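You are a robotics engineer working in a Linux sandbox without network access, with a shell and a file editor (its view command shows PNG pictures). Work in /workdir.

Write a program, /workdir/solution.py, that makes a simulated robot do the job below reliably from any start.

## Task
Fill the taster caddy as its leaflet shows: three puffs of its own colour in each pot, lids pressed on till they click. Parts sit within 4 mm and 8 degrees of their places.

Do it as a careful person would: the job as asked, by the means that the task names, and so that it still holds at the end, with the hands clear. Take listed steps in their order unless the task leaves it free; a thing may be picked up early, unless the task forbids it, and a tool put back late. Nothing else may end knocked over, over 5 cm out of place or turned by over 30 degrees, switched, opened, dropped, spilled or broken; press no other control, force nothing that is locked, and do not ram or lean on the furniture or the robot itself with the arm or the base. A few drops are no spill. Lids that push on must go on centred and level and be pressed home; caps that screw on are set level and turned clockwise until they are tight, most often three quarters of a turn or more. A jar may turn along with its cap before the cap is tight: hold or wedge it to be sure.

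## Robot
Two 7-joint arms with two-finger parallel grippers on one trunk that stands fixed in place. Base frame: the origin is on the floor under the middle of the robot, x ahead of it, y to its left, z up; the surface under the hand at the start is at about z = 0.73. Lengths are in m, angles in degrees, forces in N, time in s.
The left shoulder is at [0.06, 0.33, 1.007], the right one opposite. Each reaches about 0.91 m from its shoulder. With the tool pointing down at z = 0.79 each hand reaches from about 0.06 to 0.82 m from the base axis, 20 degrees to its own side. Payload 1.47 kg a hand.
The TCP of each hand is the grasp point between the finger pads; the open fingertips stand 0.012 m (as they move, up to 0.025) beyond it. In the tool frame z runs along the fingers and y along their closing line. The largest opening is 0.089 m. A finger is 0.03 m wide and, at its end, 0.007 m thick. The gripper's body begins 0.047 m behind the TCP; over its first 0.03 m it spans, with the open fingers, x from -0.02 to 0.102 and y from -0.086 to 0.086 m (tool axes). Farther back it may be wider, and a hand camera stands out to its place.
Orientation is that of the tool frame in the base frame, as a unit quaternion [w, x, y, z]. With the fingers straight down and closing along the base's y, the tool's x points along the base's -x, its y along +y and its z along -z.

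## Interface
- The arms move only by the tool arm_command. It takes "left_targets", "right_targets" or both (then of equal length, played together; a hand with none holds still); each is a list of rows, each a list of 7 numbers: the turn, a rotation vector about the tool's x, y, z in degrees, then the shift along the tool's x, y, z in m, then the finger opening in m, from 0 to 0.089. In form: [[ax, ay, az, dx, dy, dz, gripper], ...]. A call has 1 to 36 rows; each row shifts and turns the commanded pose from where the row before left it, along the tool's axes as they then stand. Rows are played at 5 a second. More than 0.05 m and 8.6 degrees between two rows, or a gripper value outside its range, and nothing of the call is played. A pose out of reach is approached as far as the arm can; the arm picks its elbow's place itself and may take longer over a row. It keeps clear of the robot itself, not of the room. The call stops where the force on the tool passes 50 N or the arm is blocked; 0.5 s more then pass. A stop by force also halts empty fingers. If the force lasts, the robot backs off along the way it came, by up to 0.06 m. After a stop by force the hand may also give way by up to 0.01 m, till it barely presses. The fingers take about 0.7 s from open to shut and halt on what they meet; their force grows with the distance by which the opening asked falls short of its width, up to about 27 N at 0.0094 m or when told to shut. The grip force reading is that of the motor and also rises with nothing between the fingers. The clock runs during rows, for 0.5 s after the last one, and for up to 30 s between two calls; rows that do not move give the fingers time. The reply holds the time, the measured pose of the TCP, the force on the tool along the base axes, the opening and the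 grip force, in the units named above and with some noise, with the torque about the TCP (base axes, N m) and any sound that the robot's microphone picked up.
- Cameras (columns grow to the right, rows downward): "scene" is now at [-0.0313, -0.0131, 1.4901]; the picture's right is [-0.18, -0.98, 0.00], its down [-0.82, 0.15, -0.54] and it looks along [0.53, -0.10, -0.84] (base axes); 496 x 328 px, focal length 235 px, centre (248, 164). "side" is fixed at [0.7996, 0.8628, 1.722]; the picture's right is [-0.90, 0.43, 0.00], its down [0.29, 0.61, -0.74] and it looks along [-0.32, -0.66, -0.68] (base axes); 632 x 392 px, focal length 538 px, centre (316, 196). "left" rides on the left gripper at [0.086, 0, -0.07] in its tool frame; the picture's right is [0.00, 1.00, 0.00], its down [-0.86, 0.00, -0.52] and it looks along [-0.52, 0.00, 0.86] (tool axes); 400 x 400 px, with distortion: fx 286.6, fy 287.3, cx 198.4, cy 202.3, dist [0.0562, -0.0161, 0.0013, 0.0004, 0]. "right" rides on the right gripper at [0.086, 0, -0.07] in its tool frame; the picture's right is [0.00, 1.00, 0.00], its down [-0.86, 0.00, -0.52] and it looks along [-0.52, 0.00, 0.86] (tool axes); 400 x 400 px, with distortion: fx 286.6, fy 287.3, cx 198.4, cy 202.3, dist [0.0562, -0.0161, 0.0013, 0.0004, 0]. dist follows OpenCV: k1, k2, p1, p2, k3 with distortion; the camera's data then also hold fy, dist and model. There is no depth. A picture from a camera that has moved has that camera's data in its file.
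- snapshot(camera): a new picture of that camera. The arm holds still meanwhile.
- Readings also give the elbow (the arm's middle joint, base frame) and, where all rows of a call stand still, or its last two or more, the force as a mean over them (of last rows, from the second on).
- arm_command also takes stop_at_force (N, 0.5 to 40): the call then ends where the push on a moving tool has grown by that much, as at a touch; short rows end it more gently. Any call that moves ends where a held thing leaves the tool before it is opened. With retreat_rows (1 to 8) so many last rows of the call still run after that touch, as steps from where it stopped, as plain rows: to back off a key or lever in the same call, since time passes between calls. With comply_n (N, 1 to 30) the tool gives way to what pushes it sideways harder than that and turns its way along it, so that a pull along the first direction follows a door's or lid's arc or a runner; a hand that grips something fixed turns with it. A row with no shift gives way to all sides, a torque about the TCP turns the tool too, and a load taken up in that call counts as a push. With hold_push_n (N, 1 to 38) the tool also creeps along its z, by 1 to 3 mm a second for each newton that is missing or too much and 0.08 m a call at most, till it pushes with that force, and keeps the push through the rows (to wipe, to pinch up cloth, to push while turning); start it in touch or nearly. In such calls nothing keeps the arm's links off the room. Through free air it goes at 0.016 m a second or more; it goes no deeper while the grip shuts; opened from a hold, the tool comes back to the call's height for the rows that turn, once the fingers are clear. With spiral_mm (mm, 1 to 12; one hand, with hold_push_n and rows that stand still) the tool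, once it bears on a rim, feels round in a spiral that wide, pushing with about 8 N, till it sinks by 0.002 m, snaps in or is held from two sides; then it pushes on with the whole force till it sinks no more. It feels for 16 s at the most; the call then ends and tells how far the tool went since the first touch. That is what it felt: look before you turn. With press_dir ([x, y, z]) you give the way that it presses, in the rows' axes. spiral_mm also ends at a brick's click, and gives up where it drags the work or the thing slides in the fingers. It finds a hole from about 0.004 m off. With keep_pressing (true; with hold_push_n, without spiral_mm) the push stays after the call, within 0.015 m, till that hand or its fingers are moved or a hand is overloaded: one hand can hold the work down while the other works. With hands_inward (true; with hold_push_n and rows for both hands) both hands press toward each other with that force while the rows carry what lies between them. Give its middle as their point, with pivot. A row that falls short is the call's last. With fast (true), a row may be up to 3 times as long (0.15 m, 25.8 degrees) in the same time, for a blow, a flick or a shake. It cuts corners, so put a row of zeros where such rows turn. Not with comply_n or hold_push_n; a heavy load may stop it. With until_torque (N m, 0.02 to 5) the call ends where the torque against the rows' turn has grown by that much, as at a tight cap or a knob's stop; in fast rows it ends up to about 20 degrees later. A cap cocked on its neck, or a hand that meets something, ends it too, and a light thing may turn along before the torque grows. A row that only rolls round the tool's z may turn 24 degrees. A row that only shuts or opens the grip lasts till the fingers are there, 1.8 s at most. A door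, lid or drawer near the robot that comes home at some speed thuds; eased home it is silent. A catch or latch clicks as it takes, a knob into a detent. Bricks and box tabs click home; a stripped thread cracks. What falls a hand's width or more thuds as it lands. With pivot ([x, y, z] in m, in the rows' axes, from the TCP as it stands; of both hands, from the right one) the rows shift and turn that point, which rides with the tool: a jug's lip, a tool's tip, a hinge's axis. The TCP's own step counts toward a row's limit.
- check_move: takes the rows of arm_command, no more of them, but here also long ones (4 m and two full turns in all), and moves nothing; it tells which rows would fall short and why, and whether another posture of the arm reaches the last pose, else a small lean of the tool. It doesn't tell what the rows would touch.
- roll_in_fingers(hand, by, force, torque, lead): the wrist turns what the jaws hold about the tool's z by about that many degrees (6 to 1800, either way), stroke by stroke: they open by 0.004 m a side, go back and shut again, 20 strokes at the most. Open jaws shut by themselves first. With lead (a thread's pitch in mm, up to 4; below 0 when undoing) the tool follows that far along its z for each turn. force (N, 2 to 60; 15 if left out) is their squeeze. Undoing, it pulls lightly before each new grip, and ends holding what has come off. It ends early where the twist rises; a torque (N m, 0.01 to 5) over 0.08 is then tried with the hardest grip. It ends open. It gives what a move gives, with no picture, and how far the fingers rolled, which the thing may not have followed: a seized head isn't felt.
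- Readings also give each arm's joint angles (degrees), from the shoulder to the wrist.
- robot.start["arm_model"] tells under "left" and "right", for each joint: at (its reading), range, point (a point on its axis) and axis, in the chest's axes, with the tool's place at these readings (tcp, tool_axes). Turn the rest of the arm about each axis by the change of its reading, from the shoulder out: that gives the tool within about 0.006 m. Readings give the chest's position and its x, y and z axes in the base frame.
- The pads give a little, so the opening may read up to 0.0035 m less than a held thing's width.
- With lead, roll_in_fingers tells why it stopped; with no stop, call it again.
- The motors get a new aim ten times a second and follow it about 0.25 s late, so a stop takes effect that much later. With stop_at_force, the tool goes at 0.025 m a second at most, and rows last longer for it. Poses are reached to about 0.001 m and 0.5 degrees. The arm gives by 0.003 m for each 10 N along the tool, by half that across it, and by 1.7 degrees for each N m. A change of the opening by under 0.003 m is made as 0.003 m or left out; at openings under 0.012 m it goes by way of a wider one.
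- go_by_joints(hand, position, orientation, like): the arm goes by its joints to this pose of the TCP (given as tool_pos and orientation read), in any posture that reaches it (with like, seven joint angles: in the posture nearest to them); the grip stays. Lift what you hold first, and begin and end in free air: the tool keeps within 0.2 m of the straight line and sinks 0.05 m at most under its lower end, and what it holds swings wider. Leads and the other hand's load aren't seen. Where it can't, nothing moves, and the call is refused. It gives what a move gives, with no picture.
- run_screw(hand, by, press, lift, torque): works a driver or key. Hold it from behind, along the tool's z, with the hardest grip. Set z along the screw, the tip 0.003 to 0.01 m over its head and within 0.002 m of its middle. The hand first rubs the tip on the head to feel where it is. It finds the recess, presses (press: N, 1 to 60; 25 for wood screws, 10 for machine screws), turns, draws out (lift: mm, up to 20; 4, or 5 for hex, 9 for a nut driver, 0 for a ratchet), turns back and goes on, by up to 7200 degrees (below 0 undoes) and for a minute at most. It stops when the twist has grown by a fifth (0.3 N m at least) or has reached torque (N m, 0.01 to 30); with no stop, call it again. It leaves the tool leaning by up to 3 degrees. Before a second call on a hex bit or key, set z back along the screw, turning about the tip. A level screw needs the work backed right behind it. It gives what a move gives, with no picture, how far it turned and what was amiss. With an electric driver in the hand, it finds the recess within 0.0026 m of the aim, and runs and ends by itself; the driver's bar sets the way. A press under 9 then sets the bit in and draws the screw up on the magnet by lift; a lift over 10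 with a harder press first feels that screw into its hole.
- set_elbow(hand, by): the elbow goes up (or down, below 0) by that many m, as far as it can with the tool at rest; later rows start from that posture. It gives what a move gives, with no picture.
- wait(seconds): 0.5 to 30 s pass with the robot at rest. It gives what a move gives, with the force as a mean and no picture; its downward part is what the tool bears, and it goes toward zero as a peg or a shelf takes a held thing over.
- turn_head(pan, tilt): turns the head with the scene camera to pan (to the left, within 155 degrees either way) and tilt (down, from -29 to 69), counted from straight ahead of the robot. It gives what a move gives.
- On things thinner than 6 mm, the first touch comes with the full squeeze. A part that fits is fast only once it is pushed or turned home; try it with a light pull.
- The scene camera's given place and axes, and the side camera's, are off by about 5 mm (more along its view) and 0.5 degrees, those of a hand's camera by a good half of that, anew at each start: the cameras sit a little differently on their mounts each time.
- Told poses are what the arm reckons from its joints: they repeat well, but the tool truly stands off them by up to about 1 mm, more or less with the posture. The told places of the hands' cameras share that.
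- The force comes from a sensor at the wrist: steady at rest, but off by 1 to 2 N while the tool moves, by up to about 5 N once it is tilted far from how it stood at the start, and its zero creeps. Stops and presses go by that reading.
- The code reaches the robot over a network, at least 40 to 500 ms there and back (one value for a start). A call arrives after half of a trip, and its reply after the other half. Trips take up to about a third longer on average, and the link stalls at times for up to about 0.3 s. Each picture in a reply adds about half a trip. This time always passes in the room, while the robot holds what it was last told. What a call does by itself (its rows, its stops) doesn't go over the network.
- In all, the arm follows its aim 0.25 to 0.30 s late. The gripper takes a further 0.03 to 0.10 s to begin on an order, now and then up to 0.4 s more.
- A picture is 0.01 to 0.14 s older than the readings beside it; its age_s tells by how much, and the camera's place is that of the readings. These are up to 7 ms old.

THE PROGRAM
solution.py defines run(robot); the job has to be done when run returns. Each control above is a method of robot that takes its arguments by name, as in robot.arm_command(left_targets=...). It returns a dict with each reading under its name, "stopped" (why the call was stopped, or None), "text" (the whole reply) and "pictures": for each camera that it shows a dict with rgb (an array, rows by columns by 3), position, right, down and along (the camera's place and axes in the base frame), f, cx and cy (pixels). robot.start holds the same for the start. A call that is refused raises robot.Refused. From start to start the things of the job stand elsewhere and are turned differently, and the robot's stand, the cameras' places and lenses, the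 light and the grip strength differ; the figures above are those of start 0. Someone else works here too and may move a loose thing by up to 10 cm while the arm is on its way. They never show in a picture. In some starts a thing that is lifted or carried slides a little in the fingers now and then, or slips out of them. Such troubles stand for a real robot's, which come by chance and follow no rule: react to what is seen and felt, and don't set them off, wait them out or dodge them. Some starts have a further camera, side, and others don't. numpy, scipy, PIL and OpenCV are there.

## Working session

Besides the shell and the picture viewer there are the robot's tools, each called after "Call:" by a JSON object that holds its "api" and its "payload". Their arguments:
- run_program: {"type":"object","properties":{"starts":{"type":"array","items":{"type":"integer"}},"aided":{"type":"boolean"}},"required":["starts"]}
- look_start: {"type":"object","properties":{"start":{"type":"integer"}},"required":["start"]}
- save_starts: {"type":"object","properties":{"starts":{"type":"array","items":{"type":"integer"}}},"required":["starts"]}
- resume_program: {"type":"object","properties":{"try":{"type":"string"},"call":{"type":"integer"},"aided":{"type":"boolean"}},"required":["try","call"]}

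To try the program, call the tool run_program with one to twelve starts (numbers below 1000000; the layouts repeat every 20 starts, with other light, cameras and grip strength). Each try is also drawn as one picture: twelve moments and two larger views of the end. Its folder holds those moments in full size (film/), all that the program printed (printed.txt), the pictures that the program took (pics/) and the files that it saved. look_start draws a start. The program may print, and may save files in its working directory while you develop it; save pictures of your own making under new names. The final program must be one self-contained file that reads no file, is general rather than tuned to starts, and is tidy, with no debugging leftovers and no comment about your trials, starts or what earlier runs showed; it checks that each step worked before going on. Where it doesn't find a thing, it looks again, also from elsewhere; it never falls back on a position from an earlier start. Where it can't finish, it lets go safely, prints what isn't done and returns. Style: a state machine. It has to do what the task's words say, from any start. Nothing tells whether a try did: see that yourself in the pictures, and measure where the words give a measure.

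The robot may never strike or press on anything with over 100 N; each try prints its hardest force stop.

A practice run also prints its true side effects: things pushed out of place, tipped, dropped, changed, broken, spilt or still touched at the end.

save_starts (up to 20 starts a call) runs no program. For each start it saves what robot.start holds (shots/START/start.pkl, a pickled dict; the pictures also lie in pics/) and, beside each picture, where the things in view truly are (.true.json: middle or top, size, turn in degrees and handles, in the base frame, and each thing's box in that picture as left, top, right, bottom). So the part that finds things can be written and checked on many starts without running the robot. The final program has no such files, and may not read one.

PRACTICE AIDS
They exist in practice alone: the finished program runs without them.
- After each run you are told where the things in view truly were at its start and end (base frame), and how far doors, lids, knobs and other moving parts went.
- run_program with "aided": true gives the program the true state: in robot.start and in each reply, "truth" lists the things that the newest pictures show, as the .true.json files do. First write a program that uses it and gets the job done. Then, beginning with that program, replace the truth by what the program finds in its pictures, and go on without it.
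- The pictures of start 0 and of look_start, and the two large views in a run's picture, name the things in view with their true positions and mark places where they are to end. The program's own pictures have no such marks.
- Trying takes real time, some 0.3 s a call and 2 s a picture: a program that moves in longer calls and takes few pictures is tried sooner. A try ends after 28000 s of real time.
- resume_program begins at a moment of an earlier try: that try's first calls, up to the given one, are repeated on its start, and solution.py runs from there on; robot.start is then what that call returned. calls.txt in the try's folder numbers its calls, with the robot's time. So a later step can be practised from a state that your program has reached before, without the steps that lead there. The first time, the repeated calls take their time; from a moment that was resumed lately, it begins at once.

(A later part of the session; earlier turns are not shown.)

```bash
cd /workdir && cat src/2_vision.py
```

```text
# ---------------------------------------------------------------- seeing colours

HUES = {'yellow': (34, 64, 0.30), 'red': (-15, 22, 0.30), 'green': (66, 170, 0.17),
        'purple': (215, 280, 0.16), 'pink': (-48, -18, 0.22), 'wood': (21, 38, 0.30)}
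PUFF_HUES = {'red': (-15, 25), 'yellow': (25, 58), 'green': (58, 120)}
TINTS = {'yellow': (0.5, 0.5, -1), 'red': (1, -0.5, -0.5), 'green': (-0.5, 1, -0.5),
         'purple': (-0.5, -0.5, 1), 'wood': (1, 0, -1), 'pink': (1, -1, 0), 'puff': (0.1, 0.2, -1),
         'pale': (0.5, 0.5, 0), 'grey': (1 / 3, 1 / 3, 1 / 3)}


def white_point(view):
    """The camera's colour cast, from the brighter of the pale pixels."""
    top = view.raw.max(-1)
    pale = (top - view.raw.min(-1) < 0.3 * top) & (top < 250)
    if pale.sum() < 500:
        return np.ones(3)
    pixels = view.raw[pale & (top >= np.median(top[pale]))]
    return np.median(pixels / pixels.mean(-1, keepdims=True), 0)


def colour_mask(view, colour):
    """For each pixel, from 0 to 1, how surely it has this colour."""
    if colour == 'puff' and colour not in view.masks:
        view.masks[colour] = np.clip(tint(view, 'yellow') / (tint(view, 'grey') + 6) / 0.14 - 1, 0, 1)
    elif colour not in view.masks:
        hue, saturation, value = cv2.split(cv2.cvtColor(cv2.GaussianBlur(view.rgb, (0, 0), 0.9), cv2.COLOR_RGB2HSV))
        low, high, least = HUES[colour]
        inside = (high - low) / 2 - np.abs(wrap(hue - (low + high) / 2))
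        strength = saturation * value / (value + 8)
        view.masks[colour] = (np.clip(inside / 4 + 0.5, 0, 1) * np.clip(2 * strength / least - 1.5, 0, 1)).astype('f4')
    return view.masks[colour]


def tint(view, colour):
    """A mix of the channels that is zero on anything grey and keeps its edges in place under blur."""
    if ('tint', colour) not in view.masks:
        view.masks['tint', colour] = cv2.GaussianBlur(view.rgb @ np.float32(TINTS[colour]), (0, 0), 0.7)
    return view.masks['tint', colour]


def sample(image, pixels):
    flat = np.asarray(pixels, np.float32).reshape(-1, 2)
    padded = np.vstack([flat, np.zeros((-len(flat) % 256 + 256, 2), np.float32)]).reshape(-1, 256, 2)
    values = cv2.remap(image, padded, None, cv2.INTER_LINEAR, borderValue=0)
    return values.ravel()[:len(flat)].reshape(np.shape(pixels)[:-1])


# ---------------------------------------------------------------- shapes

WELLS = {'yellow': 0.076, 'red': 0.0, 'green': -0.076}
CADDY_FLOOR = 0.7423
POT = lathe((0.0255, 0.018), (0.022, -0.018))
LID = lathe((0.0274, 0.0053), (0.0284, 0.0038), (0.0282, -0.0055))
PUFF = lathe((0.0059, 0.008), (0.0071, 0.005), (0.0074, 0.0), (0.0071, -0.005), (0.0059, -0.008))
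BAND = ((0.0248, 0.0085, 1), (0.0236, -0.0037, -1))
DOT = circle(0.014, 0.0)
CADDY_SIZE = (-0.050, 0.0742, 0.125)
CADDY_WALL = ((0.0, 0.015), (0.0007, -0.0045))
SIGN = grid((-0.0015, 0.0015), np.linspace(-0.035, 0.035, 7), (-0.035, 0.035))
BOWL = lathe((0.1175, 0.0375), (0.1175, 0.0355), (0.090, 0.0))


def silhouette(body):
    """The outline of a convex body: its points, their tangents and their outward directions."""
    def outline(pose, view):
        pixels = view.project(to_world(pose, body)).astype(np.float32)
        order = cv2.convexHull(pixels, returnPoints=False).ravel()
        order = np.r_[order, order[0]]
        length = np.r_[0, np.cumsum(np.linalg.norm(np.diff(pixels[order], axis=0), axis=1) + 1e-6)]
        marks = np.linspace(0, length[-1], int(np.clip(length[-1] / 2, 16, 90)), endpoint=False)
        piece = np.searchsorted(length, marks, 'right') - 1
        along = body[order[piece + 1]] - body[order[piece]]
        points = body[order[piece]] + along * ((marks - length[piece]) / np.diff(length)[piece])[:, None]
        return points, along, points - body.mean(0)
    return outline


def band_edges(pose, view):
    """The upper and lower edge of a pot's label, where the camera sees it from outside."""
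    eye, ring = to_local(pose, view.at), circle(1.0, 0.0, 90)
    ring = ring[(ring - 0.1 * UP) @ eye - 0.024 > 0.16 * np.linalg.norm(eye)]
    points = np.vstack([ring * radius + height * UP for radius, height, _ in BAND])
    return points, np.cross(points, UP), np.repeat([way * UP for _, _, way in BAND], len(ring), 0)


def caddy_edges(pose, view):
    """The caddy's outline: on each side the rim, or the foot where the camera sees the wall from outside."""
    eye, sides = to_local(pose, view.at), []
    for out, rim, span in ((toward(0), CADDY_SIZE[1], (-0.115, 0.115)), (toward(180), -CADDY_SIZE[0], (-0.115, 0.115)),
                           (toward(90), CADDY_SIZE[2], (-0.064, 0.04)), (toward(270), CADDY_SIZE[2], (-0.04, 0.064))):
        edges = [(rim - inset, height) for inset, height in CADDY_WALL]
        reach, height = max(edges, key=lambda edge: (edge[0] - eye @ out) / (eye[2] - edge[1]))
        along = np.cross(UP, out)
        sides += [(out * reach + along * s + UP * height, along, out - UP * (eye @ out - reach) / eye[2])
                  for s in np.arange(*span, 0.005)]
    return tuple(np.array(column) for column in zip(*sides))


def sign_border(pose, view):
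    """The red frame on the face of the sign that the camera sees."""
    face = np.copysign(0.0015, to_local(pose, view.at)[0])
    across, upward = np.linspace(-0.028, 0.028, 20), np.linspace(-0.012, 0.028, 15)
    points = np.vstack([grid([face], across, [0.0318, -0.0155]), grid([face], [0.0318, -0.0318], upward)])
    along = np.repeat([[0, 1, 0], [0, 0, 1]], [40, 30], 0)
    return points, along, points


class Feature:
    """An outline with a colour on its inner side."""

    def __init__(self, outline, colour, mix=None):
        self.outline, self.colour, self.mix = outline, colour, mix or colour

    def strength(self, view, pixels):
        """For profiles across the outline, in half pixels: how much each spot looks like it."""
        level, mask = sample(tint(view, self.mix), pixels), sample(colour_mask(view, self.colour), pixels)
        purity = level / (sample(tint(view, 'grey'), pixels) + 10)
        fall = level[:, 4:-8] - level[:, 8:-4]
        inner = np.maximum(mask[:, 3:-9], mask[:, 1:-11])
        return fall * inner * (purity[:, 12:] < 0.55 * purity[:, 1:-11])

    def match(self, pose, view, reach):
        """Looks for the outline up to `reach` pixels off. Gives points, normals, places found and the count in view."""
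        points, along, outward = self.outline(pose, view)
        if not len(points):
            return points, np.zeros((0, 2)), np.zeros((0, 2)), 0
        pixels, ahead, beside = (view.project(to_world(pose, points + 1e-4 * d / np.linalg.norm(d, axis=1)[:, None] * on))
                                 for d, on in ((along, 0), (along, 1), (outward, 1)))
        normals = (ahead - pixels)[:, ::-1] * [1, -1]
        normals *= np.sign(((beside - pixels) * normals).sum(1))[:, None] / (np.linalg.norm(normals, axis=1)[:, None] + 1e-9)
        offsets = np.arange(-int(2 * reach) - 6, int(2 * reach) + 7) / 2
        profiles = pixels[:, None] + offsets[:, None] * normals[:, None]
        free = sample(view.free, profiles)
        free = (free[:, 2:-10] > 0.99) & (free[:, 10:-2] > 0.99)
        strength, offsets = self.strength(view, profiles) * free, offsets[6:-6]
        best = np.argmax(strength * (1 - 0.5 * (offsets / reach) ** 2), 1)
        peak = strength[np.arange(len(best)), best]
        weights = np.clip(strength - 0.5 * peak[:, None], 0, None) * (np.abs(offsets - offsets[best][:, None]) <= 2)
        shift = (weights * offsets).sum(1) / (weights.sum(1) + 1e-9)
        seen = free[:, len(offsets) // 2]
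        found = seen & (peak > max(2.5, 0.12 * np.percentile(peak, 85)))
        return points[found], normals[found], (pixels + shift[:, None] * normals)[found], seen.sum()


class Blot(Feature):
    """The outline of a puff, which is darker in blue than any ground it may lie on."""

    def strength(self, view, pixels):
        level, mask = sample(tint(view, self.mix), pixels), sample(colour_mask(view, self.colour), pixels)
        return (level[:, 4:-8] - level[:, 8:-4]) * np.maximum(mask[:, 2:-10], mask[:, :-12]) * (1 - mask[:, 12:])


class Lip(Feature):
    """A pale edge with a colour on its outer side."""

    def strength(self, view, pixels):
        level, mask = sample(tint(view, 'pale'), pixels), sample(colour_mask(view, self.colour), pixels)
        return (level[:, 4:-8] - level[:, 8:-4]) * (0.2 + np.minimum(mask[:, 10:-2], mask[:, 12:]))


class Line(Feature):
    """A thin coloured line on a pale ground."""

    def strength(self, view, pixels):
        level = sample(tint(view, self.mix), pixels)
        return level[:, 6:-6] - np.maximum(level[:, :-12], level[:, 12:])


class Fit:
    """Fits a pose to the outlines in some views; with `remount`, the camera's place on the hand too.

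    `spread` tells how far each number of the pose may lie from the guess. Afterwards `support` holds,
    for each view, the share of the visible outline that was found, and `count` how many points that is.
    """

    def __init__(self, features, views, guess, spread, reach=0.008, remount=False):
        self.features, self.views, self.remount = features, views, remount
        self.guess = np.r_[guess, np.zeros(6 * remount)]
        self.spread = np.r_[spread, [0.003, 0.003, 0.005] * remount, [0.4] * 3 * remount]
        self.state = self.guess.copy()
        for shrink in (1, 1, 0.6, 0.4, 0.25, 0, 0):
            reaches = [max(2.5, shrink * reach * view.scale(self.state)) for view in views]
            self.matches = [(index, feature.match(self.state[:6], view, reaches[index]))
                            for index, view in enumerate(views) for feature in features]
            for _ in range(3):
                self.improve(np.mean(reaches) / 4)
        self.pose, self.mount = self.state[:6], self.state[6:]
        self.count, visible = np.zeros(len(views)), np.zeros(len(views))
        for (index, match), miss in zip(self.matches, self.misses(self.state)):
            self.count[index] += (np.abs(miss) < 1.2).sum()
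            visible[index] += match[3]
        self.support = self.count / np.maximum(visible, 8)

    def misses(self, state):
        if self.remount:
            for view in self.views:
                view.remount(state[6:])
        axes = frame(state)
        return [((self.views[index].project(points @ axes.T + state[:3]) - found) * normals).sum(1)
                for index, (points, normals, found, _) in self.matches]

    def improve(self, tolerance):
        miss = np.concatenate(self.misses(self.state))
        nudges = np.diag(self.spread * 1e-3)
        slopes = np.array([np.concatenate(self.misses(self.state + nudge)) - miss for nudge in nudges]).T * 1e3
        weight = 1 / (1 + (miss / tolerance) ** 2) ** 2
        normal = slopes.T @ (slopes * weight[:, None]) + np.eye(len(self.state))
        pull = slopes.T @ (miss * weight) + (self.state - self.guess) / self.spread
        self.state = self.state - np.linalg.solve(normal, pull) * self.spread


DOTS = [Feature(silhouette(DOT + [0, y, 0]), colour) for colour, y in WELLS.items()]
CADDY = [Feature(caddy_edges, 'purple')]
RIM = [Feature(silhouette(BOWL), 'pink')]
MOUTH = [Lip(silhouette(circle(0.0255, 0.018)), 'purple')]
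FLAT = np.array([0.02, 0.02, 0.0003, 0.05, 0.05, 0.05])
TURNED = np.array([0.02, 0.02, 0.0003, 0.05, 0.05, 10.0])


# ---------------------------------------------------------------- finding things

def patches(view, colour, z):
    """The patches of a colour at the level z, largest first: area, middle, yaw across them and length."""
    mask = cv2.morphologyEx(np.uint8(colour_mask(view, colour) * view.free > 0.5), cv2.MORPH_CLOSE, np.ones((3, 3)))
    found = []
    for contour in cv2.findContours(mask, cv2.RETR_EXTERNAL, cv2.CHAIN_APPROX_NONE)[0]:
        if len(contour) > 15:
            points = np.float32(view.ground(contour, z)[:, :2] * 1000)
            middle, (first, second), angle = cv2.minAreaRect(points)
            found.append((cv2.contourArea(points) / 1e6, np.r_[np.array(middle) / 1000, z],
                          (angle + 90 * (first < second)) % 180 - 90, max(first, second) / 1000))
    return sorted(found, key=lambda patch: -patch[0])


def share(view, colour, pixels, hidden=0):
    """For each row of pixels, the share that has this colour; pixels out of sight count as `hidden`."""
    free = sample(view.free, pixels)
    return (sample(colour_mask(view, colour), pixels) * free + hidden * (1 - free)).mean(1)


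def disc_score(view, colour, centres, radius, half):
    """How well a round body of this colour, and nothing larger, explains the picture at each centre."""
    ring = circle(radius, 0.0, 16)
    near = (view.at - centres) @ ring.T / radius > radius
    rim = ring + np.where(near, -half, half)[..., None] * UP
    inner, outer = (view.project(centres[:, None] + size * rim) for size in (0.72, 1.2 + 0.003 / radius))
    return share(view, colour, inner) - share(view, colour, outer, hidden=1)


def band_score(view, colour, centres, tilt):
    """How well a pot's label explains the picture at each centre."""
    facing = np.arctan2(*(view.at - centres)[:, 1::-1].T)[:, None] + np.radians(np.arange(-56, 57, 14))
    arc = np.stack([np.cos(facing), np.sin(facing), 0 * facing], -1) * 0.0243
    axes = frame(make_pose(np.zeros(3), 0, tilt))
    above, *inside, below = (view.project(centres[:, None] + (arc + height * UP) @ axes.T)
                             for height in (0.015, 0.0065, 0.0025, -0.0015, -0.011))
    return share(view, colour, np.hstack(inside)) - np.maximum(*(share(view, colour, zone, hidden=1) for zone in (above, below)))


def guesses(view, kind, colour, allowed, most):
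    """Rough poses at which the view may show a thing of this kind and colour, best first."""
    if kind.name == 'sign':
        found = [make_pose(middle + 0.029 * UP, yaw) for area, middle, yaw, length in patches(view, 'wood', BOARD + 0.006)
                 if 0.0005 < area < 0.003 and 0.07 < length < 0.11 and gap(middle, view.at) < 0.4]
        return [pose for pose in found if allowed(pose[None, :3])[0]][:most]
    colour = 'puff' if kind.name == 'puff' else colour
    rows, columns = np.nonzero((colour_mask(view, colour) * view.free)[::2, ::2] > 0.5)
    if len(rows) < 6:
        return []
    level = BOARD + kind.half + 0.004 * (kind.name == 'puff')
    seeds = view.ground(2 * np.c_[columns, rows], level)
    if kind.name == 'pot':
        away = (seeds - view.at) * [1, 1, 0]
        seeds += 0.026 * away / np.linalg.norm(away, axis=1)[:, None]
    pitch = kind.radius / 9 + 0.0005
    cells = np.unique(np.round(seeds[:, :2] / pitch), axis=0) * pitch
    centres = np.c_[cells, np.full(len(cells), level)]
    ranges = np.linalg.norm(view.at - centres, axis=1)
    centres = centres[allowed(centres) & (ranges < 0.46) & (view.at[2] - level > 0.42 * ranges)]
    if not len(centres):
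        return []
    if kind.name == 'pot':
        tilts = [(0, 0), (16, 0), (-16, 0), (0, 16), (0, -16)]
        scores = np.array([band_score(view, colour, centres, tilt) - 0.05 * any(tilt) for tilt in tilts])
    else:
        tilts, scores = [(0, 0)], disc_score(view, colour, centres, kind.radius, kind.half)[None]
    found = []
    while len(found) < most and scores.max() > 0.35:
        tilt, cell = np.unravel_index(scores.argmax(), scores.shape)
        found.append(make_pose(centres[cell], 0, tilts[tilt]))
        scores[:, np.linalg.norm(centres - centres[cell], axis=1) < 1.8 * kind.radius] = 0
    return found


def puff_colour(view, pose):
    """The colour of a puff, from the pixels of it that the ground has tinged least."""
    pixels = view.project(pose[:3] + np.vstack([PUFF * 0.8, PUFF * 0.6]))
    rgb = np.stack([sample(view.rgb[..., channel], pixels) for channel in range(3)], -1)
    purest = np.argsort(-(rgb @ TINTS['yellow']) / (rgb.mean(1) + 25))[:len(rgb) // 3]
    hue = wrap(cv2.cvtColor(rgb[purest].mean(0)[None, None], cv2.COLOR_RGB2HSV)[0, 0, 0])
    return next((colour for colour, (low, high) in PUFF_HUES.items() if low <= hue < high), None)


def puffs_in(view, pot):
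    """The places of the puffs in a pot that is seen from above: the fewest that cover what is coloured on its floor."""
    cells = grid(*[np.arange(-0.02, 0.0201, 0.0005)] * 2, [-0.005])
    cells = to_world(pot, cells[np.hypot(cells[:, 0], cells[:, 1]) < 0.0185])
    red, green, blue = (sample(view.rgb[..., channel], view.project(cells)) for channel in range(3))
    spots = np.float32(cells[np.maximum(red, green) > 1.9 * blue + 4])
    for count in range(1, 5) if len(spots) > 200 else ():
        _, owners, middles = cv2.kmeans(spots, count, None, (cv2.TERM_CRITERIA_MAX_ITER, 30, 0), 8, cv2.KMEANS_PP_CENTERS)
        if np.mean(np.linalg.norm(spots - middles[owners.ravel()], axis=1) > 0.0098) < 0.04:
            return [make_pose(middle) for middle in middles]
    return []


@dataclass(frozen=True, eq=False)
class Kind:
    """A kind of part: its shape, how it is gripped and how freely its pose is fitted."""
    name: str
    body: np.ndarray
    radius: float
    half: float
    width: float  # between the pads, when held
    ask: float  # the opening that grips it
    clear: float  # the opening that clears it
    depth: float  # of the fingertips under its top
    entry: float  # how far it goes into its seat
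    spread: tuple = (0.02, 0.02, 0.004, 10, 10, 0.05)


POTS = Kind('pot', POT, 0.0255, 0.018, width=0.049, ask=0.0455, clear=0.061, depth=0.014, entry=0.010)
LIDS = Kind('lid', LID, 0.0285, 0.0053, width=0.0567, ask=0.053, clear=0.068, depth=0.009, entry=0.007)
PUFFS = Kind('puff', PUFF, 0.0075, 0.008, width=0.0145, ask=0.0125, clear=0.024, depth=0.011, entry=0.005,
             spread=(0.02, 0.02, 0.001, 0.5, 0.5, 0.05))
SIGNS = Kind('sign', SIGN, 0.040, 0.035, width=0.003, ask=0.0, clear=0.016, depth=0.018, entry=0.016,
             spread=(0.02, 0.02, 0.002, 3, 3, 15))


class Part:
    """A pot, lid, puff or the sign, with its pose where that is known."""

    def __init__(self, kind, colour):
        self.kind, self.colour, self.pose, self.placed = kind, colour, None, False
        self.features = [{'pot': Feature(band_edges, colour),
                          'lid': Feature(silhouette(LID), colour),
                          'puff': Blot(silhouette(PUFF), 'puff'),
                          'sign': Line(sign_border, colour)}[kind.name]]

    def __str__(self):
        return 'the sign' if self.kind is SIGNS else f'{"a" if self.kind is PUFFS else "the"} {self.colour} {self.kind.name}'

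    def points(self):
        return to_world(self.pose, self.kind.body)

    def fit(self, views, guess, spread=None, reach=0.008):
        """The part's pose in these views, or None unless the last of them shows it there."""
        fit = Fit(self.features, views, guess, self.kind.spread if spread is None else spread,
                  min(reach, 0.6 * self.kind.radius))
        if self.kind is PUFFS:
            good = fit.support[-1] >= 0.5 and fit.count[-1] >= 9 and self.colour == puff_colour(views[-1], fit.pose)
        else:
            good = fit.support[-1] >= 0.6 and fit.count[-1] >= 24
        return fit.pose if good else None

    def spot(self, view, allowed):
        """A pose, in the allowed region, at which one view shows such a part, or None."""
        rough = guesses(view, self.kind, self.colour, allowed, 14 if self.kind is PUFFS else 3)
        poses = (guess if self.kind is SIGNS else self.fit([view], guess) for guess in rough)
        return next((pose for pose in poses if pose is not None and slope(pose) < 30 and allowed(pose[None, :3])[0]), None)
```

```bash
cd /workdir && cat src/3_plan.py
```

```text
# ---------------------------------------------------------------- the bench

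BOARD_SIZE = ((-0.1835, 0.146), (-0.429, 0.42))
WORKSPACE = ((-0.245, 0.19), (-0.53, 0.48))
# The leaning leaflet behind the board and the neighbouring work place: x range, y range and top.
KEEP_OUT = (((0.165, 1), (-0.28, 0.28), 0.80), ((0.19, 1), (-0.28, 0.28), 0.87), ((0.215, 1), (-0.28, 0.28), 1.02),
            ((0.03, 1), (-1, -0.49), 0.85))
SLOT = 0.056
PUFF_CIRCLE = 0.0103


def tube(at, inner, outer, top):
    """An upright tube on the bench, as a function that gives the distances of points from it."""
    def distance(points):
        radius = np.hypot(points[:, 0] - at[0], points[:, 1] - at[1])
        return np.maximum(np.maximum(inner - radius, radius - outer), points[:, 2] - top)
    return distance


def block(pose, xs, ys, top):
    """An upright block on the bench, in the same form."""
    axes = frame(make_pose(pose[:3], pose[5]))

    def distance(points):
        x, y, _ = ((points - pose[:3]) @ axes).T
        return np.max([xs[0] - x, x - xs[1], ys[0] - y, y - ys[1], points[:, 2] - top], 0)
    return distance


def solid_of(part):
    points, at = part.points(), part.pose
    if part.kind is SIGNS:
        x, y, _ = to_local(make_pose(at[:3], at[5]), points).T
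        return block(at, (x.min() - 0.002, x.max() + 0.002), (y.min(), y.max()), points[:, 2].max())
    return tube(at, -1, np.hypot(*(points - at[:3])[:, :2].T).max(), points[:, 2].max())


def clearance(points, solids):
    return min(solid(points).min() for solid in solids)


def grips(kind):
    """The ways to hold a kind of part, the plainest first, as poses of the hand in the part's frame."""
    for pitch, yaw in itertools.product((0, 6, -6, 12, -12, 18, -18, 24, -24), (-90, 90) if kind is SIGNS else (0,)):
        pose = leaning(kind.half * UP, yaw, pitch)
        yield shifted(pose, frame(pose)[:, 2] * (finger_reach(kind.width) - kind.depth))


def fingertips(pose, width):
    return to_world(pose, [[x, y * (width / 2 + thick), -finger_reach(width)]
                           for x in (-0.015, 0, 0.015) for y in (-1, 1) for thick in (0, 0.011)])


def hand_for(pose, hold):
    """The hand pose that brings a part to a pose, given how it sits in the hand."""
    return compose(pose, relative(hold, np.zeros(6)))


class Bench:
    """What is known of the things on the bench, and the moves that they leave room for."""

    def __init__(self):
        self.board = self.caddy = self.bowl = self.holder = None
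        self.pots = {colour: Part(POTS, colour) for colour in COLOURS}
        self.puffs = [Part(PUFFS, colour) for colour in COLOURS for _ in range(3)]
        self.lids = [Part(LIDS, colour) for colour in COLOURS]
        self.sign = Part(SIGNS, 'red')
        self.strays = []
        self.parts = [*self.pots.values(), *self.puffs, *self.lids, self.sign]

    def known(self, without=None):
        return [part for part in self.parts if part.pose is not None and part is not without]

    def filling(self, colour):
        return [puff for puff in self.puffs if puff.placed and puff.colour == colour]

    def move_caddy(self, pose):
        for part in self.known():
            if part.placed:
                part.pose = compose(pose, relative(self.caddy, part.pose))
        self.caddy = pose

    def within(self, points, size):
        return block(self.board, *size, np.inf)(points) < 0

    def floor(self, points):
        """The height of what the bench offers to stand on under each point."""
        height = np.where(block(self.board, *BOARD_SIZE, np.inf)(points) < 0.003, BOARD, TABLE)
        raised = block(self.caddy, CADDY_SIZE[:2], (-CADDY_SIZE[2], CADDY_SIZE[2]), np.inf)(points) < 0
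        if self.bowl is not None:
            raised |= tube(self.bowl, -1, 0.095, np.inf)(points) < 0
        return np.where(raised, CADDY_FLOOR, height)

    def solids(self, without=None):
        (near, far, half), wall = CADDY_SIZE, CADDY_FLOOR + 0.015
        found = [block(self.board, xs, ys, top) for xs, ys, top in KEEP_OUT]
        found += [block(self.caddy, (near, near + 0.003), (-half, half), wall),
                  block(self.caddy, (far - 0.003, far), (-half, half), wall),
                  block(self.caddy, (near, far), (half - 0.003, half), wall),
                  block(self.caddy, (near, far), (-half, 0.003 - half), wall),
                  block(self.caddy, (SLOT - 0.006, SLOT + 0.006), (-0.04, 0.04), wall + 0.001)]
        found += [tube(to_world(self.caddy, [0, y, 0]), 0.025, 0.028, CADDY_FLOOR + 0.01) for y in WELLS.values()]
        if self.bowl is not None:
            found += [tube(self.bowl, inner, 0.118, top) for inner, top in ((0.087, 0.752), (0.094, 0.764), (0.102, 0.777))]
        if self.holder is not None:
            found.append(block(self.holder, (-0.015, 0.015), (-0.047, 0.047), BOARD + 0.013))
        found += [tube(pose, -1, 0.009, pose[2] + PUFFS.half) for pose in self.strays]
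        return found + [solid_of(part) for part in self.known(without)]

    def seat(self, part):
        """Where a part is to end."""
        if part.kind is PUFFS:
            return make_pose(self.room_in_pot(part.colour))
        if part.kind is LIDS:
            return make_pose(self.pots[part.colour].pose[:3] + 0.017 * UP, self.caddy[5])
        offset = [0, WELLS[part.colour], 0.0177] if part.kind is POTS else [SLOT, 0, 0.0347]
        return make_pose(to_world(self.caddy, offset), self.caddy[5])

    def room_in_pot(self, colour):
        """The place for the next puff that leaves most room for all three; the leaflet's triangle where it is free."""
        pot, inside = self.pots[colour].pose[:3], [puff.pose for puff in self.filling(colour)]
        places = [pot + PUFF_CIRCLE * toward(self.caddy[5] + way + turn) - 0.006 * UP
                  for turn in range(0, 120, 20) for way in (180, 60, -60)]
        return max(itertools.combinations(places, 3 - len(inside)), key=lambda new: min(
            [0.016] + [gap(*pair) for pair in (*itertools.combinations(new, 2), *itertools.product(new, inside))]))[0]

    def is_seated(self, part):
        seat = self.seat(part)
        return (gap(part.pose, seat) < (0.002 if part.kind is LIDS else 0.0033) and abs(part.pose[2] - seat[2]) < 0.003
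                and slope(part.pose) < 5 and (part.kind is not SIGNS or abs(wrap(2 * (part.pose[5] - seat[5]))) < 10))

    def best_stance(self, hand, poses, opening, solids, plenty=0.012):
        """Of these hand poses the one that leaves most room and is easiest to reach, and that room."""
        points, best = hand_points(opening), (-np.inf, -np.inf, None)
        for pose in map(hand.wound, poses):
            if hand.reaches(pose) and hand.reaches(shifted(pose, 0.03 * UP)):
                room = min(clearance(to_world(pose, points), solids), plenty)
                turn = abs(pose[5] - bearing(pose[:3] - hand.shoulder))
                worth = room - 1e-5 * abs(turn - 70) - 1e-4 * slope(pose) - 0.05 * max(hand.stretch(pose) - 0.96, 0)
                best = max(best, (worth, room, pose), key=lambda option: option[0])
        return best[1:]

    def stance_to_place(self, hand, part, hold):
        """The hand pose in which to let the part go, and its room. The fingers stay over the rim of a pot."""
        seat = self.seat(part)
        poses = [hand_for(with_yaw(seat, seat[5] + yaw), hold) for yaw in ((0,) if part.kind is SIGNS else range(0, 360, 10))]
        if part.kind is PUFFS:
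            level = self.pots[part.colour].pose[2] + POTS.half + 0.0012
            poses = [shifted(pose, (level - fingertips(pose, PUFFS.width)[:, 2].min()) * UP) for pose in poses]
        return self.best_stance(hand, poses, part.kind.clear, self.solids(part), 0.008)

    def off_floor(self, pose, kind):
        """The grasp pose, drawn back as far as the fingertips need to miss the floor; None if too little is left."""
        tips = fingertips(pose, kind.width)
        back = max(0.0, (self.floor(tips) + 0.0015 - tips[:, 2]).max())
        return shifted(pose, back * frame(pose)[:, 2]) if back < 0.4 * kind.depth else None

    def plan_grasp(self, hands, part):
        """A hand and its pose that take the part with room to spare and can bring it to its place."""
        solids, best = self.solids(part), (0.0, None, None)
        yaws = (part.pose[5],) if part.kind is SIGNS else range(0, 360, 10)
        for grip, hand in itertools.product(grips(part.kind), hands):
            poses = (self.off_floor(compose(with_yaw(part.pose, yaw), grip), part.kind) for yaw in yaws)
            room, pose = self.best_stance(hand, (p for p in poses if p is not None), part.kind.clear, solids)
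            if room > best[0] and self.stance_to_place(hand, part, relative(grip, np.zeros(6)))[0] > -0.001:
                best = (room, hand, pose)
            if best[0] > 0.003:
                break
        return best[1:]

    def outlooks(self, hand, part):
        """Hand poses with a free sight of the part, the nearest first."""
        solids, points, found = self.solids(part), hand_points(hand.width), []
        slant, distance = (35, 0.175) if part.kind is PUFFS else (48, 0.2)
        for yaw in part.pose[5] + np.arange(0, 360, 15) if part.kind is SIGNS else range(0, 360, 15):
            pose = hand.wound(viewpoint(part.pose, yaw, slant, distance))
            facing = part.kind is not SIGNS or abs(toward(yaw) @ frame(part.pose)[:, 0]) > 0.75
            if facing and hand.reaches(pose) and clearance(to_world(pose, points), solids) > 0.012:
                sight = np.linspace(part.pose[:3] + part.kind.half * UP, to_world(pose, CAMERA), 40)[6:]
                found.append((abs(pose[5] - hand.pose[5]) + 400 * (clearance(sight, solids) < 0.008), pose))
        return [pose for _, pose in sorted(found, key=lambda option: option[0])]

    def route(self, hand, goal, load=None):
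        """Up, across and down to the goal, as low as the things on the way allow."""
        points = hand_points(hand.width)
        if load is not None:
            points = np.vstack([points, to_local(hand.pose, load.points())])
        lowest = TRAVEL if load is None else 0.79 - points[:, 2].min()
        solids = self.solids(load)
        for level in np.arange(lowest, 1.03, 0.008):
            ends = [hand.drawn_in(at_height(pose, max(pose[2], level))) for pose in (hand.pose, goal)]
            count = 2 + int(gap(*ends) / 0.01 + abs(ends[1][5] - ends[0][5]) / 6)
            if clearance(np.vstack([to_world(pose, points) for pose in np.linspace(*ends, count)]), solids) > 0.008:
                break
        return [*ends, goal]
```

```bash
cd /workdir && cat src/4_job.py
```

```text
# ---------------------------------------------------------------- the job

class State(Enum):
    FIND_CADDY = auto()
    CALIBRATE = auto()
    SURVEY = auto()
    CHOOSE = auto()
    LOCATE = auto()
    SEARCH = auto()
    GRASP = auto()
    CARRY = auto()
    INSERT = auto()
    CHECK = auto()
    PRESS = auto()
    RECOVER = auto()
    PUT_BACK = auto()
    DONE = auto()
    GIVEN_UP = auto()


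class Setback(Exception):
    """A step that didn't go as planned."""


class Job:
    """The state machine: each state is the method of the same name, and returns the next state."""

    TRIES = 10

    def __init__(self, robot):
        self.robot, self.bench = robot, Bench()
        self.hands = [Hand(robot, 'right'), Hand(robot, 'left')]
        self.hand = self.hands[0]
        self.part = self.hold = self.taken_at = self.stance = None
        self.views, self.refuted, self.setbacks = [], [], 0

    def run(self):
        state = State.FIND_CADDY
        while state not in (State.DONE, State.GIVEN_UP):
            try:
                state = getattr(self, state.name.lower())()
            except (Setback, self.robot.Refused) as setback:
                self.setbacks += 1
                print(f'{state.name}, {self.part or "the caddy"}: {setback}')
                state = State.RECOVER if self.setbacks < 2 * self.TRIES else State.GIVEN_UP
        self.finish()

    # ---- moving

    def follow(self, path, step=0.045):
        """Moves along a path, and minds the held part on the way."""
        for _ in range(3):
            stopped = self.hand.move(*path, step=step)
            self.mind_hold()
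            if not stopped:
                return
            if 'left the tool' not in stopped:
                raise Setback('the hand met something')

    def mind_hold(self):
        if self.hold is not None:
            self.part.pose = compose(self.hand.pose, self.hold)
            if not self.hand.holds():
                self.hold = None
                raise Setback('it slipped out of the fingers')

    def route(self, goal):
        goal = self.hand.wound(goal)
        if self.bench.caddy is None:
            return [at_height(pose, max(pose[2], 1.0)) for pose in (self.hand.pose, goal)] + [goal]
        return self.bench.route(self.hand, goal, None if self.hold is None else self.part)

    def go(self, goal):
        """Takes the working hand to a pose over the things on the way; tells whether the arm can do that."""
        self.hand.lift_elbow()
        path = self.route(goal)
        if not self.hand.can_follow(path):
            return False
        self.follow(path)
        return True

    def park(self):
        self.follow(self.route(make_pose([0.34, 0.47 * self.hand.outward, 1.0], 50 * self.hand.outward)))

    def use(self, hand):
        if hand is not self.hand:
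            self.park()
            self.hand = hand

    def nearest(self, *places):
        """The hands, the better one for these places first."""
        return sorted(self.hands, key=lambda hand: max(gap(hand.shoulder, at) for at in places) - 0.15 * (hand is self.hand))

    def rise(self, by):
        self.follow([self.hand.drawn_in(shifted(self.hand.pose, by * UP))], step=0.02)

    def plan_stance(self):
        """The hand's pose for letting the held part go in its place."""
        _, stance = self.bench.stance_to_place(self.hand, self.part, self.hold)
        if stance is None:
            raise Setback('its place is out of reach')
        return stance

    def hover(self, stance):
        above = self.hand.drawn_in(shifted(stance, (self.part.kind.entry + 0.014) * UP))
        if np.abs((above - self.hand.pose) / [0.005, 0.005, 0.005, 3, 3, 3]).max() > 1 and not self.go(above):
            raise Setback('the arm does not get to its place')

    def lower(self, stance):
        """Lowers the held part gently into a seat, feeling round if it catches on the rim."""
        hand, kind = self.hand, self.part.kind
        step = 0.002 if kind is SIGNS else 0.001
        for ahead, aside in ((0, 0), (1, 0), (-1, 0), (0, 1), (0, -1), (2, 0), (-2, 0), (3, 0), (-3, 0)):
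            goal = shifted(stance, step * ahead * toward(stance[5]) + 0.001 * aside * toward(stance[5] + 90))
            hand.settle(at_height(goal, hand.pose[2]))
            hand.feel(goal if kind is PUFFS else shifted(goal, -0.002 * UP))
            self.mind_hold()
            if hand.pose[2] < goal[2] + max(0.003, kind.entry - 0.004):
                return
            self.rise(0.005)
        raise Setback('it does not go in')

    def let_go(self):
        self.hold = None
        self.hand.set_grip(max(self.hand.grip, self.part.kind.clear))
        self.rise(self.part.kind.depth + 0.024)

    # ---- looking

    def unhidden(self, view, subject=None):
        """The view without what other parts hide of the subject."""
        limit = np.inf if subject is None else np.linalg.norm(subject.pose[:3] - view.at)
        return view.without([part.points() for part in self.bench.known(subject)
                             if np.linalg.norm(part.pose[:3] - view.at) < limit], margin=2)

    def fit_caddy(self, views, guess):
        fit = Fit(CADDY, [self.unhidden(view) for view in views], guess, TURNED)
        return fit.pose if fit.support.min() > 0.55 and fit.count.min() >= 20 else None

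    def spot_caddy(self, view, features):
        """The best fit of the caddy to a purple patch of its size, or None."""
        fits = [Fit(features, [view], make_pose([*(middle - 0.012 * toward(way))[:2], CADDY_FLOOR], way), TURNED, 0.016)
                for area, middle, yaw, length in patches(view, 'purple', CADDY_FLOOR + 0.01)
                if 0.018 < area < 0.042 and 0.2 < length < 0.29 for way in (yaw, yaw + 180)]
        return max(fits, key=lambda fit: fit.count[0], default=None)

    def notice(self, view):
        """Takes from a view the places of things that are not known yet."""
        bench = self.bench
        for area, middle, _, _ in patches(view, 'pink', BOARD + 0.03)[:1]:
            if area > 0.025 and (bench.bowl is None or gap(middle, view.at) < 0.12):
                fit = Fit(RIM, [view], make_pose([*middle[:2], BOARD]), FLAT, 0.03)
                if fit.support[0] > 0.3 and fit.count[0] > 24 and bench.within(fit.pose[None, :3], WORKSPACE)[0]:
                    bench.bowl = fit.pose
        for part in bench.parts:
            if part.pose is None:
                part.pose = part.spot(view, lambda centres: self.may_lie(part, view, centres))
                if part.kind is SIGNS and part.pose is not None:
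                    bench.holder = part.pose

    def may_lie(self, part, view, centres):
        """At which of these places it is worth looking for the part in this view."""
        bench = self.bench
        taken = [(other.pose, 0.8 * (other.kind.radius + part.kind.radius)) for other in bench.known()
                 if other.colour == part.colour and other.kind is not SIGNS and not (other.placed and part.kind is LIDS)]
        taken += [(pose, 0.012) for pose in self.refuted
                  if part is self.part and sum(gap(pose, other) < 0.012 for other in self.refuted) > 2]
        allowed = bench.within(centres, WORKSPACE)
        for pose, radius in taken:
            allowed &= tube(pose, -1, radius, np.inf)(centres) > 0
        if part.kind is PUFFS:
            allowed &= np.linalg.norm(centres - view.at, axis=1) < 0.32
            if part is not self.part:
                allowed &= bench.bowl is not None and tube(bench.bowl, -1, 0.085, np.inf)(centres) < 0
            elif bench.holder is not None:
                allowed &= block(bench.holder, (-0.02, 0.02), (-0.05, 0.05), np.inf)(centres) > 0
        return allowed

    def scan(self, missing, near, distance, most):
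        """Looks from one place after another, the likeliest first, while something is missing."""
        cells = to_world(self.bench.board, grid(*(np.arange(*span, 0.03) for span in WORKSPACE), [0.0]))
        chance = np.ones(len(cells)) if near is None else np.exp(-np.hypot(*(cells - near[:3])[:, :2].T) / 0.1)
        options, sights = [], []
        for target in to_world(self.bench.board, grid((-0.15, -0.03, 0.09), np.arange(-0.42, 0.43, 0.105), [0.0])):
            hand = min(self.hands, key=lambda hand: gap(hand.shoulder, target))
            for turn in (20, 80, 140, 260):
                pose = viewpoint(target, bearing(target - hand.shoulder) + hand.outward * turn, 40, distance, 25)
                ahead, aside, up = (to_local(pose, cells) - CAMERA).T
                if hand.reaches(pose) and clearance(to_world(pose, hand_points(OPEN)), self.bench.solids()) > 0.02:
                    options.append((hand, pose))
                    sights.append((0.15 * -up < ahead) & (ahead < -0.85 * up) & (np.abs(aside) < -0.48 * up))
        sights = np.array(sights)
        for _ in range(most):
            if not missing():
                return
            effort = [(1 if hand is self.hand else 3) + abs(hand.wound(pose)[5] - hand.pose[5]) / 400 for hand, pose in options]
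            best = np.argmax(sights @ chance / effort)
            self.use(options[best][0])
            if self.go(options[best][1]):
                self.notice(self.hand.look())
                chance[sights[best]] *= 0.1
            sights[best] = False

    def measure(self, part):
        """Fits the part's pose to close views from two sides; tells whether it is still where it was thought to be."""
        self.use(self.nearest(part.pose)[0])
        self.views, yaws, pose = [], [], part.pose
        for outlook in self.bench.outlooks(self.hand, part):
            if all(abs(wrap(outlook[5] - yaw)) > 55 for yaw in yaws) and self.go(outlook):
                yaws.append(outlook[5])
                view = self.unhidden(self.hand.look(), part)
                fitted = part.fit(self.views + [view], pose)
                if fitted is not None:
                    self.views, pose = self.views + [view], fitted
                if len(self.views) == 2 or len(yaws) - len(self.views) == 2:
                    break
        if self.views:
            part.pose = pose
        return len(self.views) == 2 or len(self.views) == len(yaws) > 0

    def look_in_bowl(self):
        """Looks at the whole bowl from above, and from other sides while puffs are missing."""
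        self.use(self.nearest(self.bench.bowl)[0])
        for turn in (40, 100, 160, 220):
            pose = viewpoint(self.bench.bowl, bearing(self.bench.bowl[:3] - self.hand.shoulder) + self.hand.outward * turn, 10, 0.26, 20)
            if self.hand.reaches(pose) and self.go(pose):
                self.notice(self.hand.look())
                if all(puff.pose is not None for puff in self.bench.puffs):
                    return

    def look_in_pot(self, colour, yaw):
        """Sees from above how a pot stands and where the puffs in it lie. Gives the view and all their places."""
        pot = self.bench.pots[colour]
        poses = (viewpoint(pot.pose, yaw + turn, slant, 0.16, off_axis)
                 for turn in (0, -45, 45, -90, 90, -135, 135, 180) for slant, off_axis in ((14, 12), (2, 16)))
        for pose in itertools.islice(filter(self.hand.reaches, poses), 3):
            if self.go(pose):
                view = self.hand.look()
                fit = Fit(MOUTH, [view], pot.pose, FLAT, 0.005)
                if fit.support[0] > 0.55:
                    pot.pose, found = fit.pose, puffs_in(view, fit.pose)
                    for puff, place in zip(self.bench.filling(colour), found):
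                        puff.pose = place
                    return view, found
        raise Setback('its pot is not seen in the well')

    def mind_slide(self, view):
        """Sees how a pot or a lid sits in the fingers."""
        hold = self.part.fit([view.seen_from(self.hand.pose)], self.hold, (0.004, 0.0003, 0.004, 1, 4, 0.05))
        if hold is None:
            raise Setback('it is not seen in the fingers')
        LOG('   inhand', ((hold - self.hold)[:3] * 1e3).round(1), (hold - self.hold)[3:5].round(1))
        if np.linalg.norm(hold[:3] - self.hold[:3]) > 0.004 or slope(hold - self.hold) > 3:
            self.hold = hold
        self.mind_hold()

    def clicked(self):
        return any('snap' in hand.heard for hand in self.hands)

    # ---- states

    def find_caddy(self):
        """Clears the view and looks round for the caddy with the head camera."""
        for self.hand in self.hands:
            self.park()
        for pan, tilt in ((0, 57), (-25, 55), (25, 55), (0, 40), (0, 68)):
            self.robot.turn_head(pan=pan, tilt=tilt)
            view = View(self.robot.snapshot(camera='scene')['pictures']['scene'])
            view.balance(white_point(view))
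            fit = self.spot_caddy(view, CADDY)
            if fit is not None:
                self.bench.board = self.bench.caddy = with_yaw(fit.pose, wrap(2 * fit.pose[5]) / 2)
                return State.CALIBRATE
        raise Setback('it is not in sight')

    def calibrate(self):
        """Learns each hand camera's colour cast and its place on the hand from the dots in the wells."""
        for hand in self.hands[::-1]:
            self.use(hand)
            views, pose = [], self.bench.caddy
            for yaw, *where in ((5, 22, 0.27, 22), (5, 38, 0.2, 20), (90, 12, 0.19, 22), (180, 22, 0.2, 22), (120, 38, 0.21, 22)):
                if self.go(viewpoint(pose, hand.outward * yaw, *where)):
                    views.append(hand.look())
                    if len(views) == 1:
                        hand.white = white_point(views[0])
                        views[0].balance(hand.white)
                        pose = getattr(self.spot_caddy(views[0], DOTS), 'pose', pose)
            fit = Fit(DOTS, views, pose, [0.02, 0.02, 0.0007, 0.1, 0.1, 5], 0.01, remount=True)
            if len(views) < 3 or fit.support.min() < 0.6:
                raise Setback('the dots in the wells were not seen clearly')
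            hand.mount = fit.mount
            self.bench.board = self.bench.caddy = make_pose([*fit.pose[:2], CADDY_FLOOR], fit.pose[5])
        return State.SURVEY

    def survey(self):
        """Finds the bowl and all parts."""
        bench = self.bench
        self.scan(lambda: bench.bowl is None or any(p.pose is None for p in bench.parts if p.kind is not PUFFS), None, 0.33, 24)
        if bench.bowl is not None:
            self.look_in_bowl()
        return State.CHOOSE

    def choose(self):
        """Takes up the next part in the leaflet's order."""
        self.part = next((part for part in self.bench.parts if not part.placed), None)
        self.refuted, self.setbacks, self.bench.strays = [], 0, []
        for hand in self.hands:
            hand.heard = ''
        return State.DONE if self.part is None else State.LOCATE

    def locate(self):
        """Measures where the part is now."""
        part = self.part
        if part.pose is None:
            return State.SEARCH
        if not self.measure(part):
            self.setbacks += 1
            return State.SEARCH
        if part.kind is PUFFS or not self.bench.is_seated(part):
            return State.GRASP
        if part.kind is LIDS:
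            return State.PRESS
        part.placed = True
        return State.CHOOSE

    def search(self):
        """Looks for a part that is not where it was."""
        part, near = self.part, self.part.pose
        part.pose = None
        if near is not None:
            self.refuted.append(near)
        if self.setbacks < self.TRIES:
            self.scan(lambda: part.pose is None, near, 0.23 if part.kind is PUFFS else 0.3, 30)
        return State.GIVEN_UP if part.pose is None else State.LOCATE

    def grasp(self):
        """Looks once more from just above, then goes down and grips."""
        part, kind = self.part, self.part.kind
        beside = tube(part.pose, kind.radius + 0.005, kind.radius + 0.04, np.inf)
        self.bench.strays = [pose for view in self.views if kind is PUFFS
                             for pose in guesses(view, PUFFS, None, lambda centres: beside(centres) < 0, 6)]
        hand, grasp = self.bench.plan_grasp(self.nearest(part.pose, self.bench.caddy), part)
        if hand is None:
            raise Setback('no way to grip it')
        self.use(hand)
        hand.set_grip(kind.clear)
        if not self.go(hand.drawn_in(shifted(grasp, (kind.depth + 0.035) * UP))):
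            raise Setback('the arm does not get there')
        if kind is not SIGNS:
            fitted = part.fit(self.views + [self.unhidden(hand.look(), part)], part.pose)
            if fitted is None:
                raise Setback('it is no longer there')
            grasp, part.pose = shifted(grasp, fitted[:3] - part.pose[:3]), fitted
        hand.settle(shifted(grasp, (kind.depth + 0.006) * UP))
        if hand.feel(grasp, step=0.002, force=4) > 0.002:
            raise Setback('the fingers met something')
        hand.settle(grasp)
        hand.set_grip(kind.ask)
        if not hand.holds() or hand.width > kind.width + 0.007:
            raise Setback('it is not between the fingers')
        self.taken_at, self.hold = part.pose, relative(hand.pose, part.pose)
        self.hold[1] = 0.0
        if kind is not SIGNS:
            self.hold[5] = 0.0
        self.rise(0.025)
        return State.CARRY

    def carry(self):
        """Brings the part over its place and sees how both truly stand."""
        bench, hand, part = self.bench, self.hand, self.part
        for _ in range(3):
            stance = self.plan_stance()
            if part.kind in (POTS, SIGNS):
                self.hover(stance)
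                view = hand.look()
                caddy = self.fit_caddy([view], bench.caddy)
                if caddy is None:
                    raise Setback('the caddy is not where it was')
                bench.move_caddy(caddy)
            else:
                view, _ = self.look_in_pot(part.colour, stance[5])
            if part.kind in (POTS, LIDS):
                self.mind_slide(view)
            self.stance = self.plan_stance()
            if gap(self.stance, stance) < 0.004 or part.kind is PUFFS:
                self.hover(self.stance)
                return State.INSERT
        raise Setback('its place does not keep still')

    def insert(self):
        """Lets the part go in its place."""
        self.lower(self.stance)
        self.let_go()
        return State.CHECK

    def check(self):
        """Sees whether the part has arrived."""
        part = self.part
        if part.kind is not PUFFS:
            part.pose = self.bench.seat(part)
            return State.LOCATE
        part.pose = None
        for turn in (0, 90):
            _, found = self.look_in_pot(part.colour, self.hand.pose[5] + turn * self.hand.outward)
            if len(found) > len(self.bench.filling(part.colour)):
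                part.pose, part.placed = found[-1], True
                return State.CHOOSE
        part.pose = self.bench.seat(part)
        return State.SEARCH

    def press(self):
        """Presses the lid in its middle, harder step by step, till it clicks."""
        lid = self.part
        pose = make_pose(self.bench.seat(lid)[:3] + (LIDS.half + finger_reach(0.016)) * UP)
        self.use(next((hand for hand in self.nearest(pose) if hand.stretch(pose) < 0.97), self.nearest(pose)[0]))
        hand = self.hand
        hand.set_grip(0.016)
        room, pose = self.bench.best_stance(hand, [with_yaw(pose, yaw) for yaw in range(0, 360, 10)], 0.016, self.bench.solids(lid))
        if pose is None or not self.go(shifted(pose, 0.012 * UP)):
            raise Setback('the arm does not get there')
        hand.settle(shifted(pose, 0.006 * UP))
        idle, pushed = hand.force, np.zeros(3)
        hand.feel(shifted(pose, -0.004 * UP))
        while not self.clicked() and hand.force[2] - idle[2] < 40 and pushed[2] > -0.03:
            by = np.r_[0.00025 * (hand.force - idle)[:2], -0.0025]
            hand.nudge(by)
            pushed += by
        hand.nudge(0.012 * UP - pushed)
        if not self.clicked():
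            raise Setback('no click')
        lid.pose, lid.placed = shifted(self.bench.seat(lid), -0.002 * UP), True
        return State.CHOOSE

    def recover(self):
        """Gets the hand free after a setback and starts the step anew."""
        part = self.part
        if part is None:
            return State.FIND_CADDY if self.setbacks < 3 else State.GIVEN_UP
        if self.hold is not None:
            return State.CARRY if self.setbacks % 2 and self.setbacks < self.TRIES else State.PUT_BACK
        self.let_go()
        if self.setbacks >= self.TRIES:
            return State.GIVEN_UP
        if part.pose is not None:
            if gap(part.pose, self.bench.seat(part)) < 0.02:
                return State.CHECK
            part.pose = make_pose([*part.pose[:2], self.bench.floor(part.pose[None, :3])[0] + part.kind.half], part.pose[5])
        return State.LOCATE

    def put_back(self):
        """Sets the held part down where it was taken."""
        hand, part = self.hand, self.part
        yaws = (0,) if part.kind is SIGNS else range(0, 360, 10)
        poses = [hand_for(with_yaw(self.taken_at, self.taken_at[5] + yaw), self.hold) for yaw in yaws]
        _, pose = self.bench.best_stance(hand, poses, part.kind.clear, self.bench.solids(part))
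        if pose is None:
            raise Setback('the arm does not get back')
        self.hover(pose)
        self.lower(pose)
        self.let_go()
        part.pose = self.taken_at
        return State.LOCATE if self.setbacks < self.TRIES else State.GIVEN_UP

    def finish(self):
        if self.hold is not None:
            self.let_go()
        self.park()
        left = [str(part) for part in self.bench.parts if not part.placed]
        print('Not in place: ' + ', '.join(left) if left else 'The caddy is filled.')


def run(robot):
    Job(robot).run()
```

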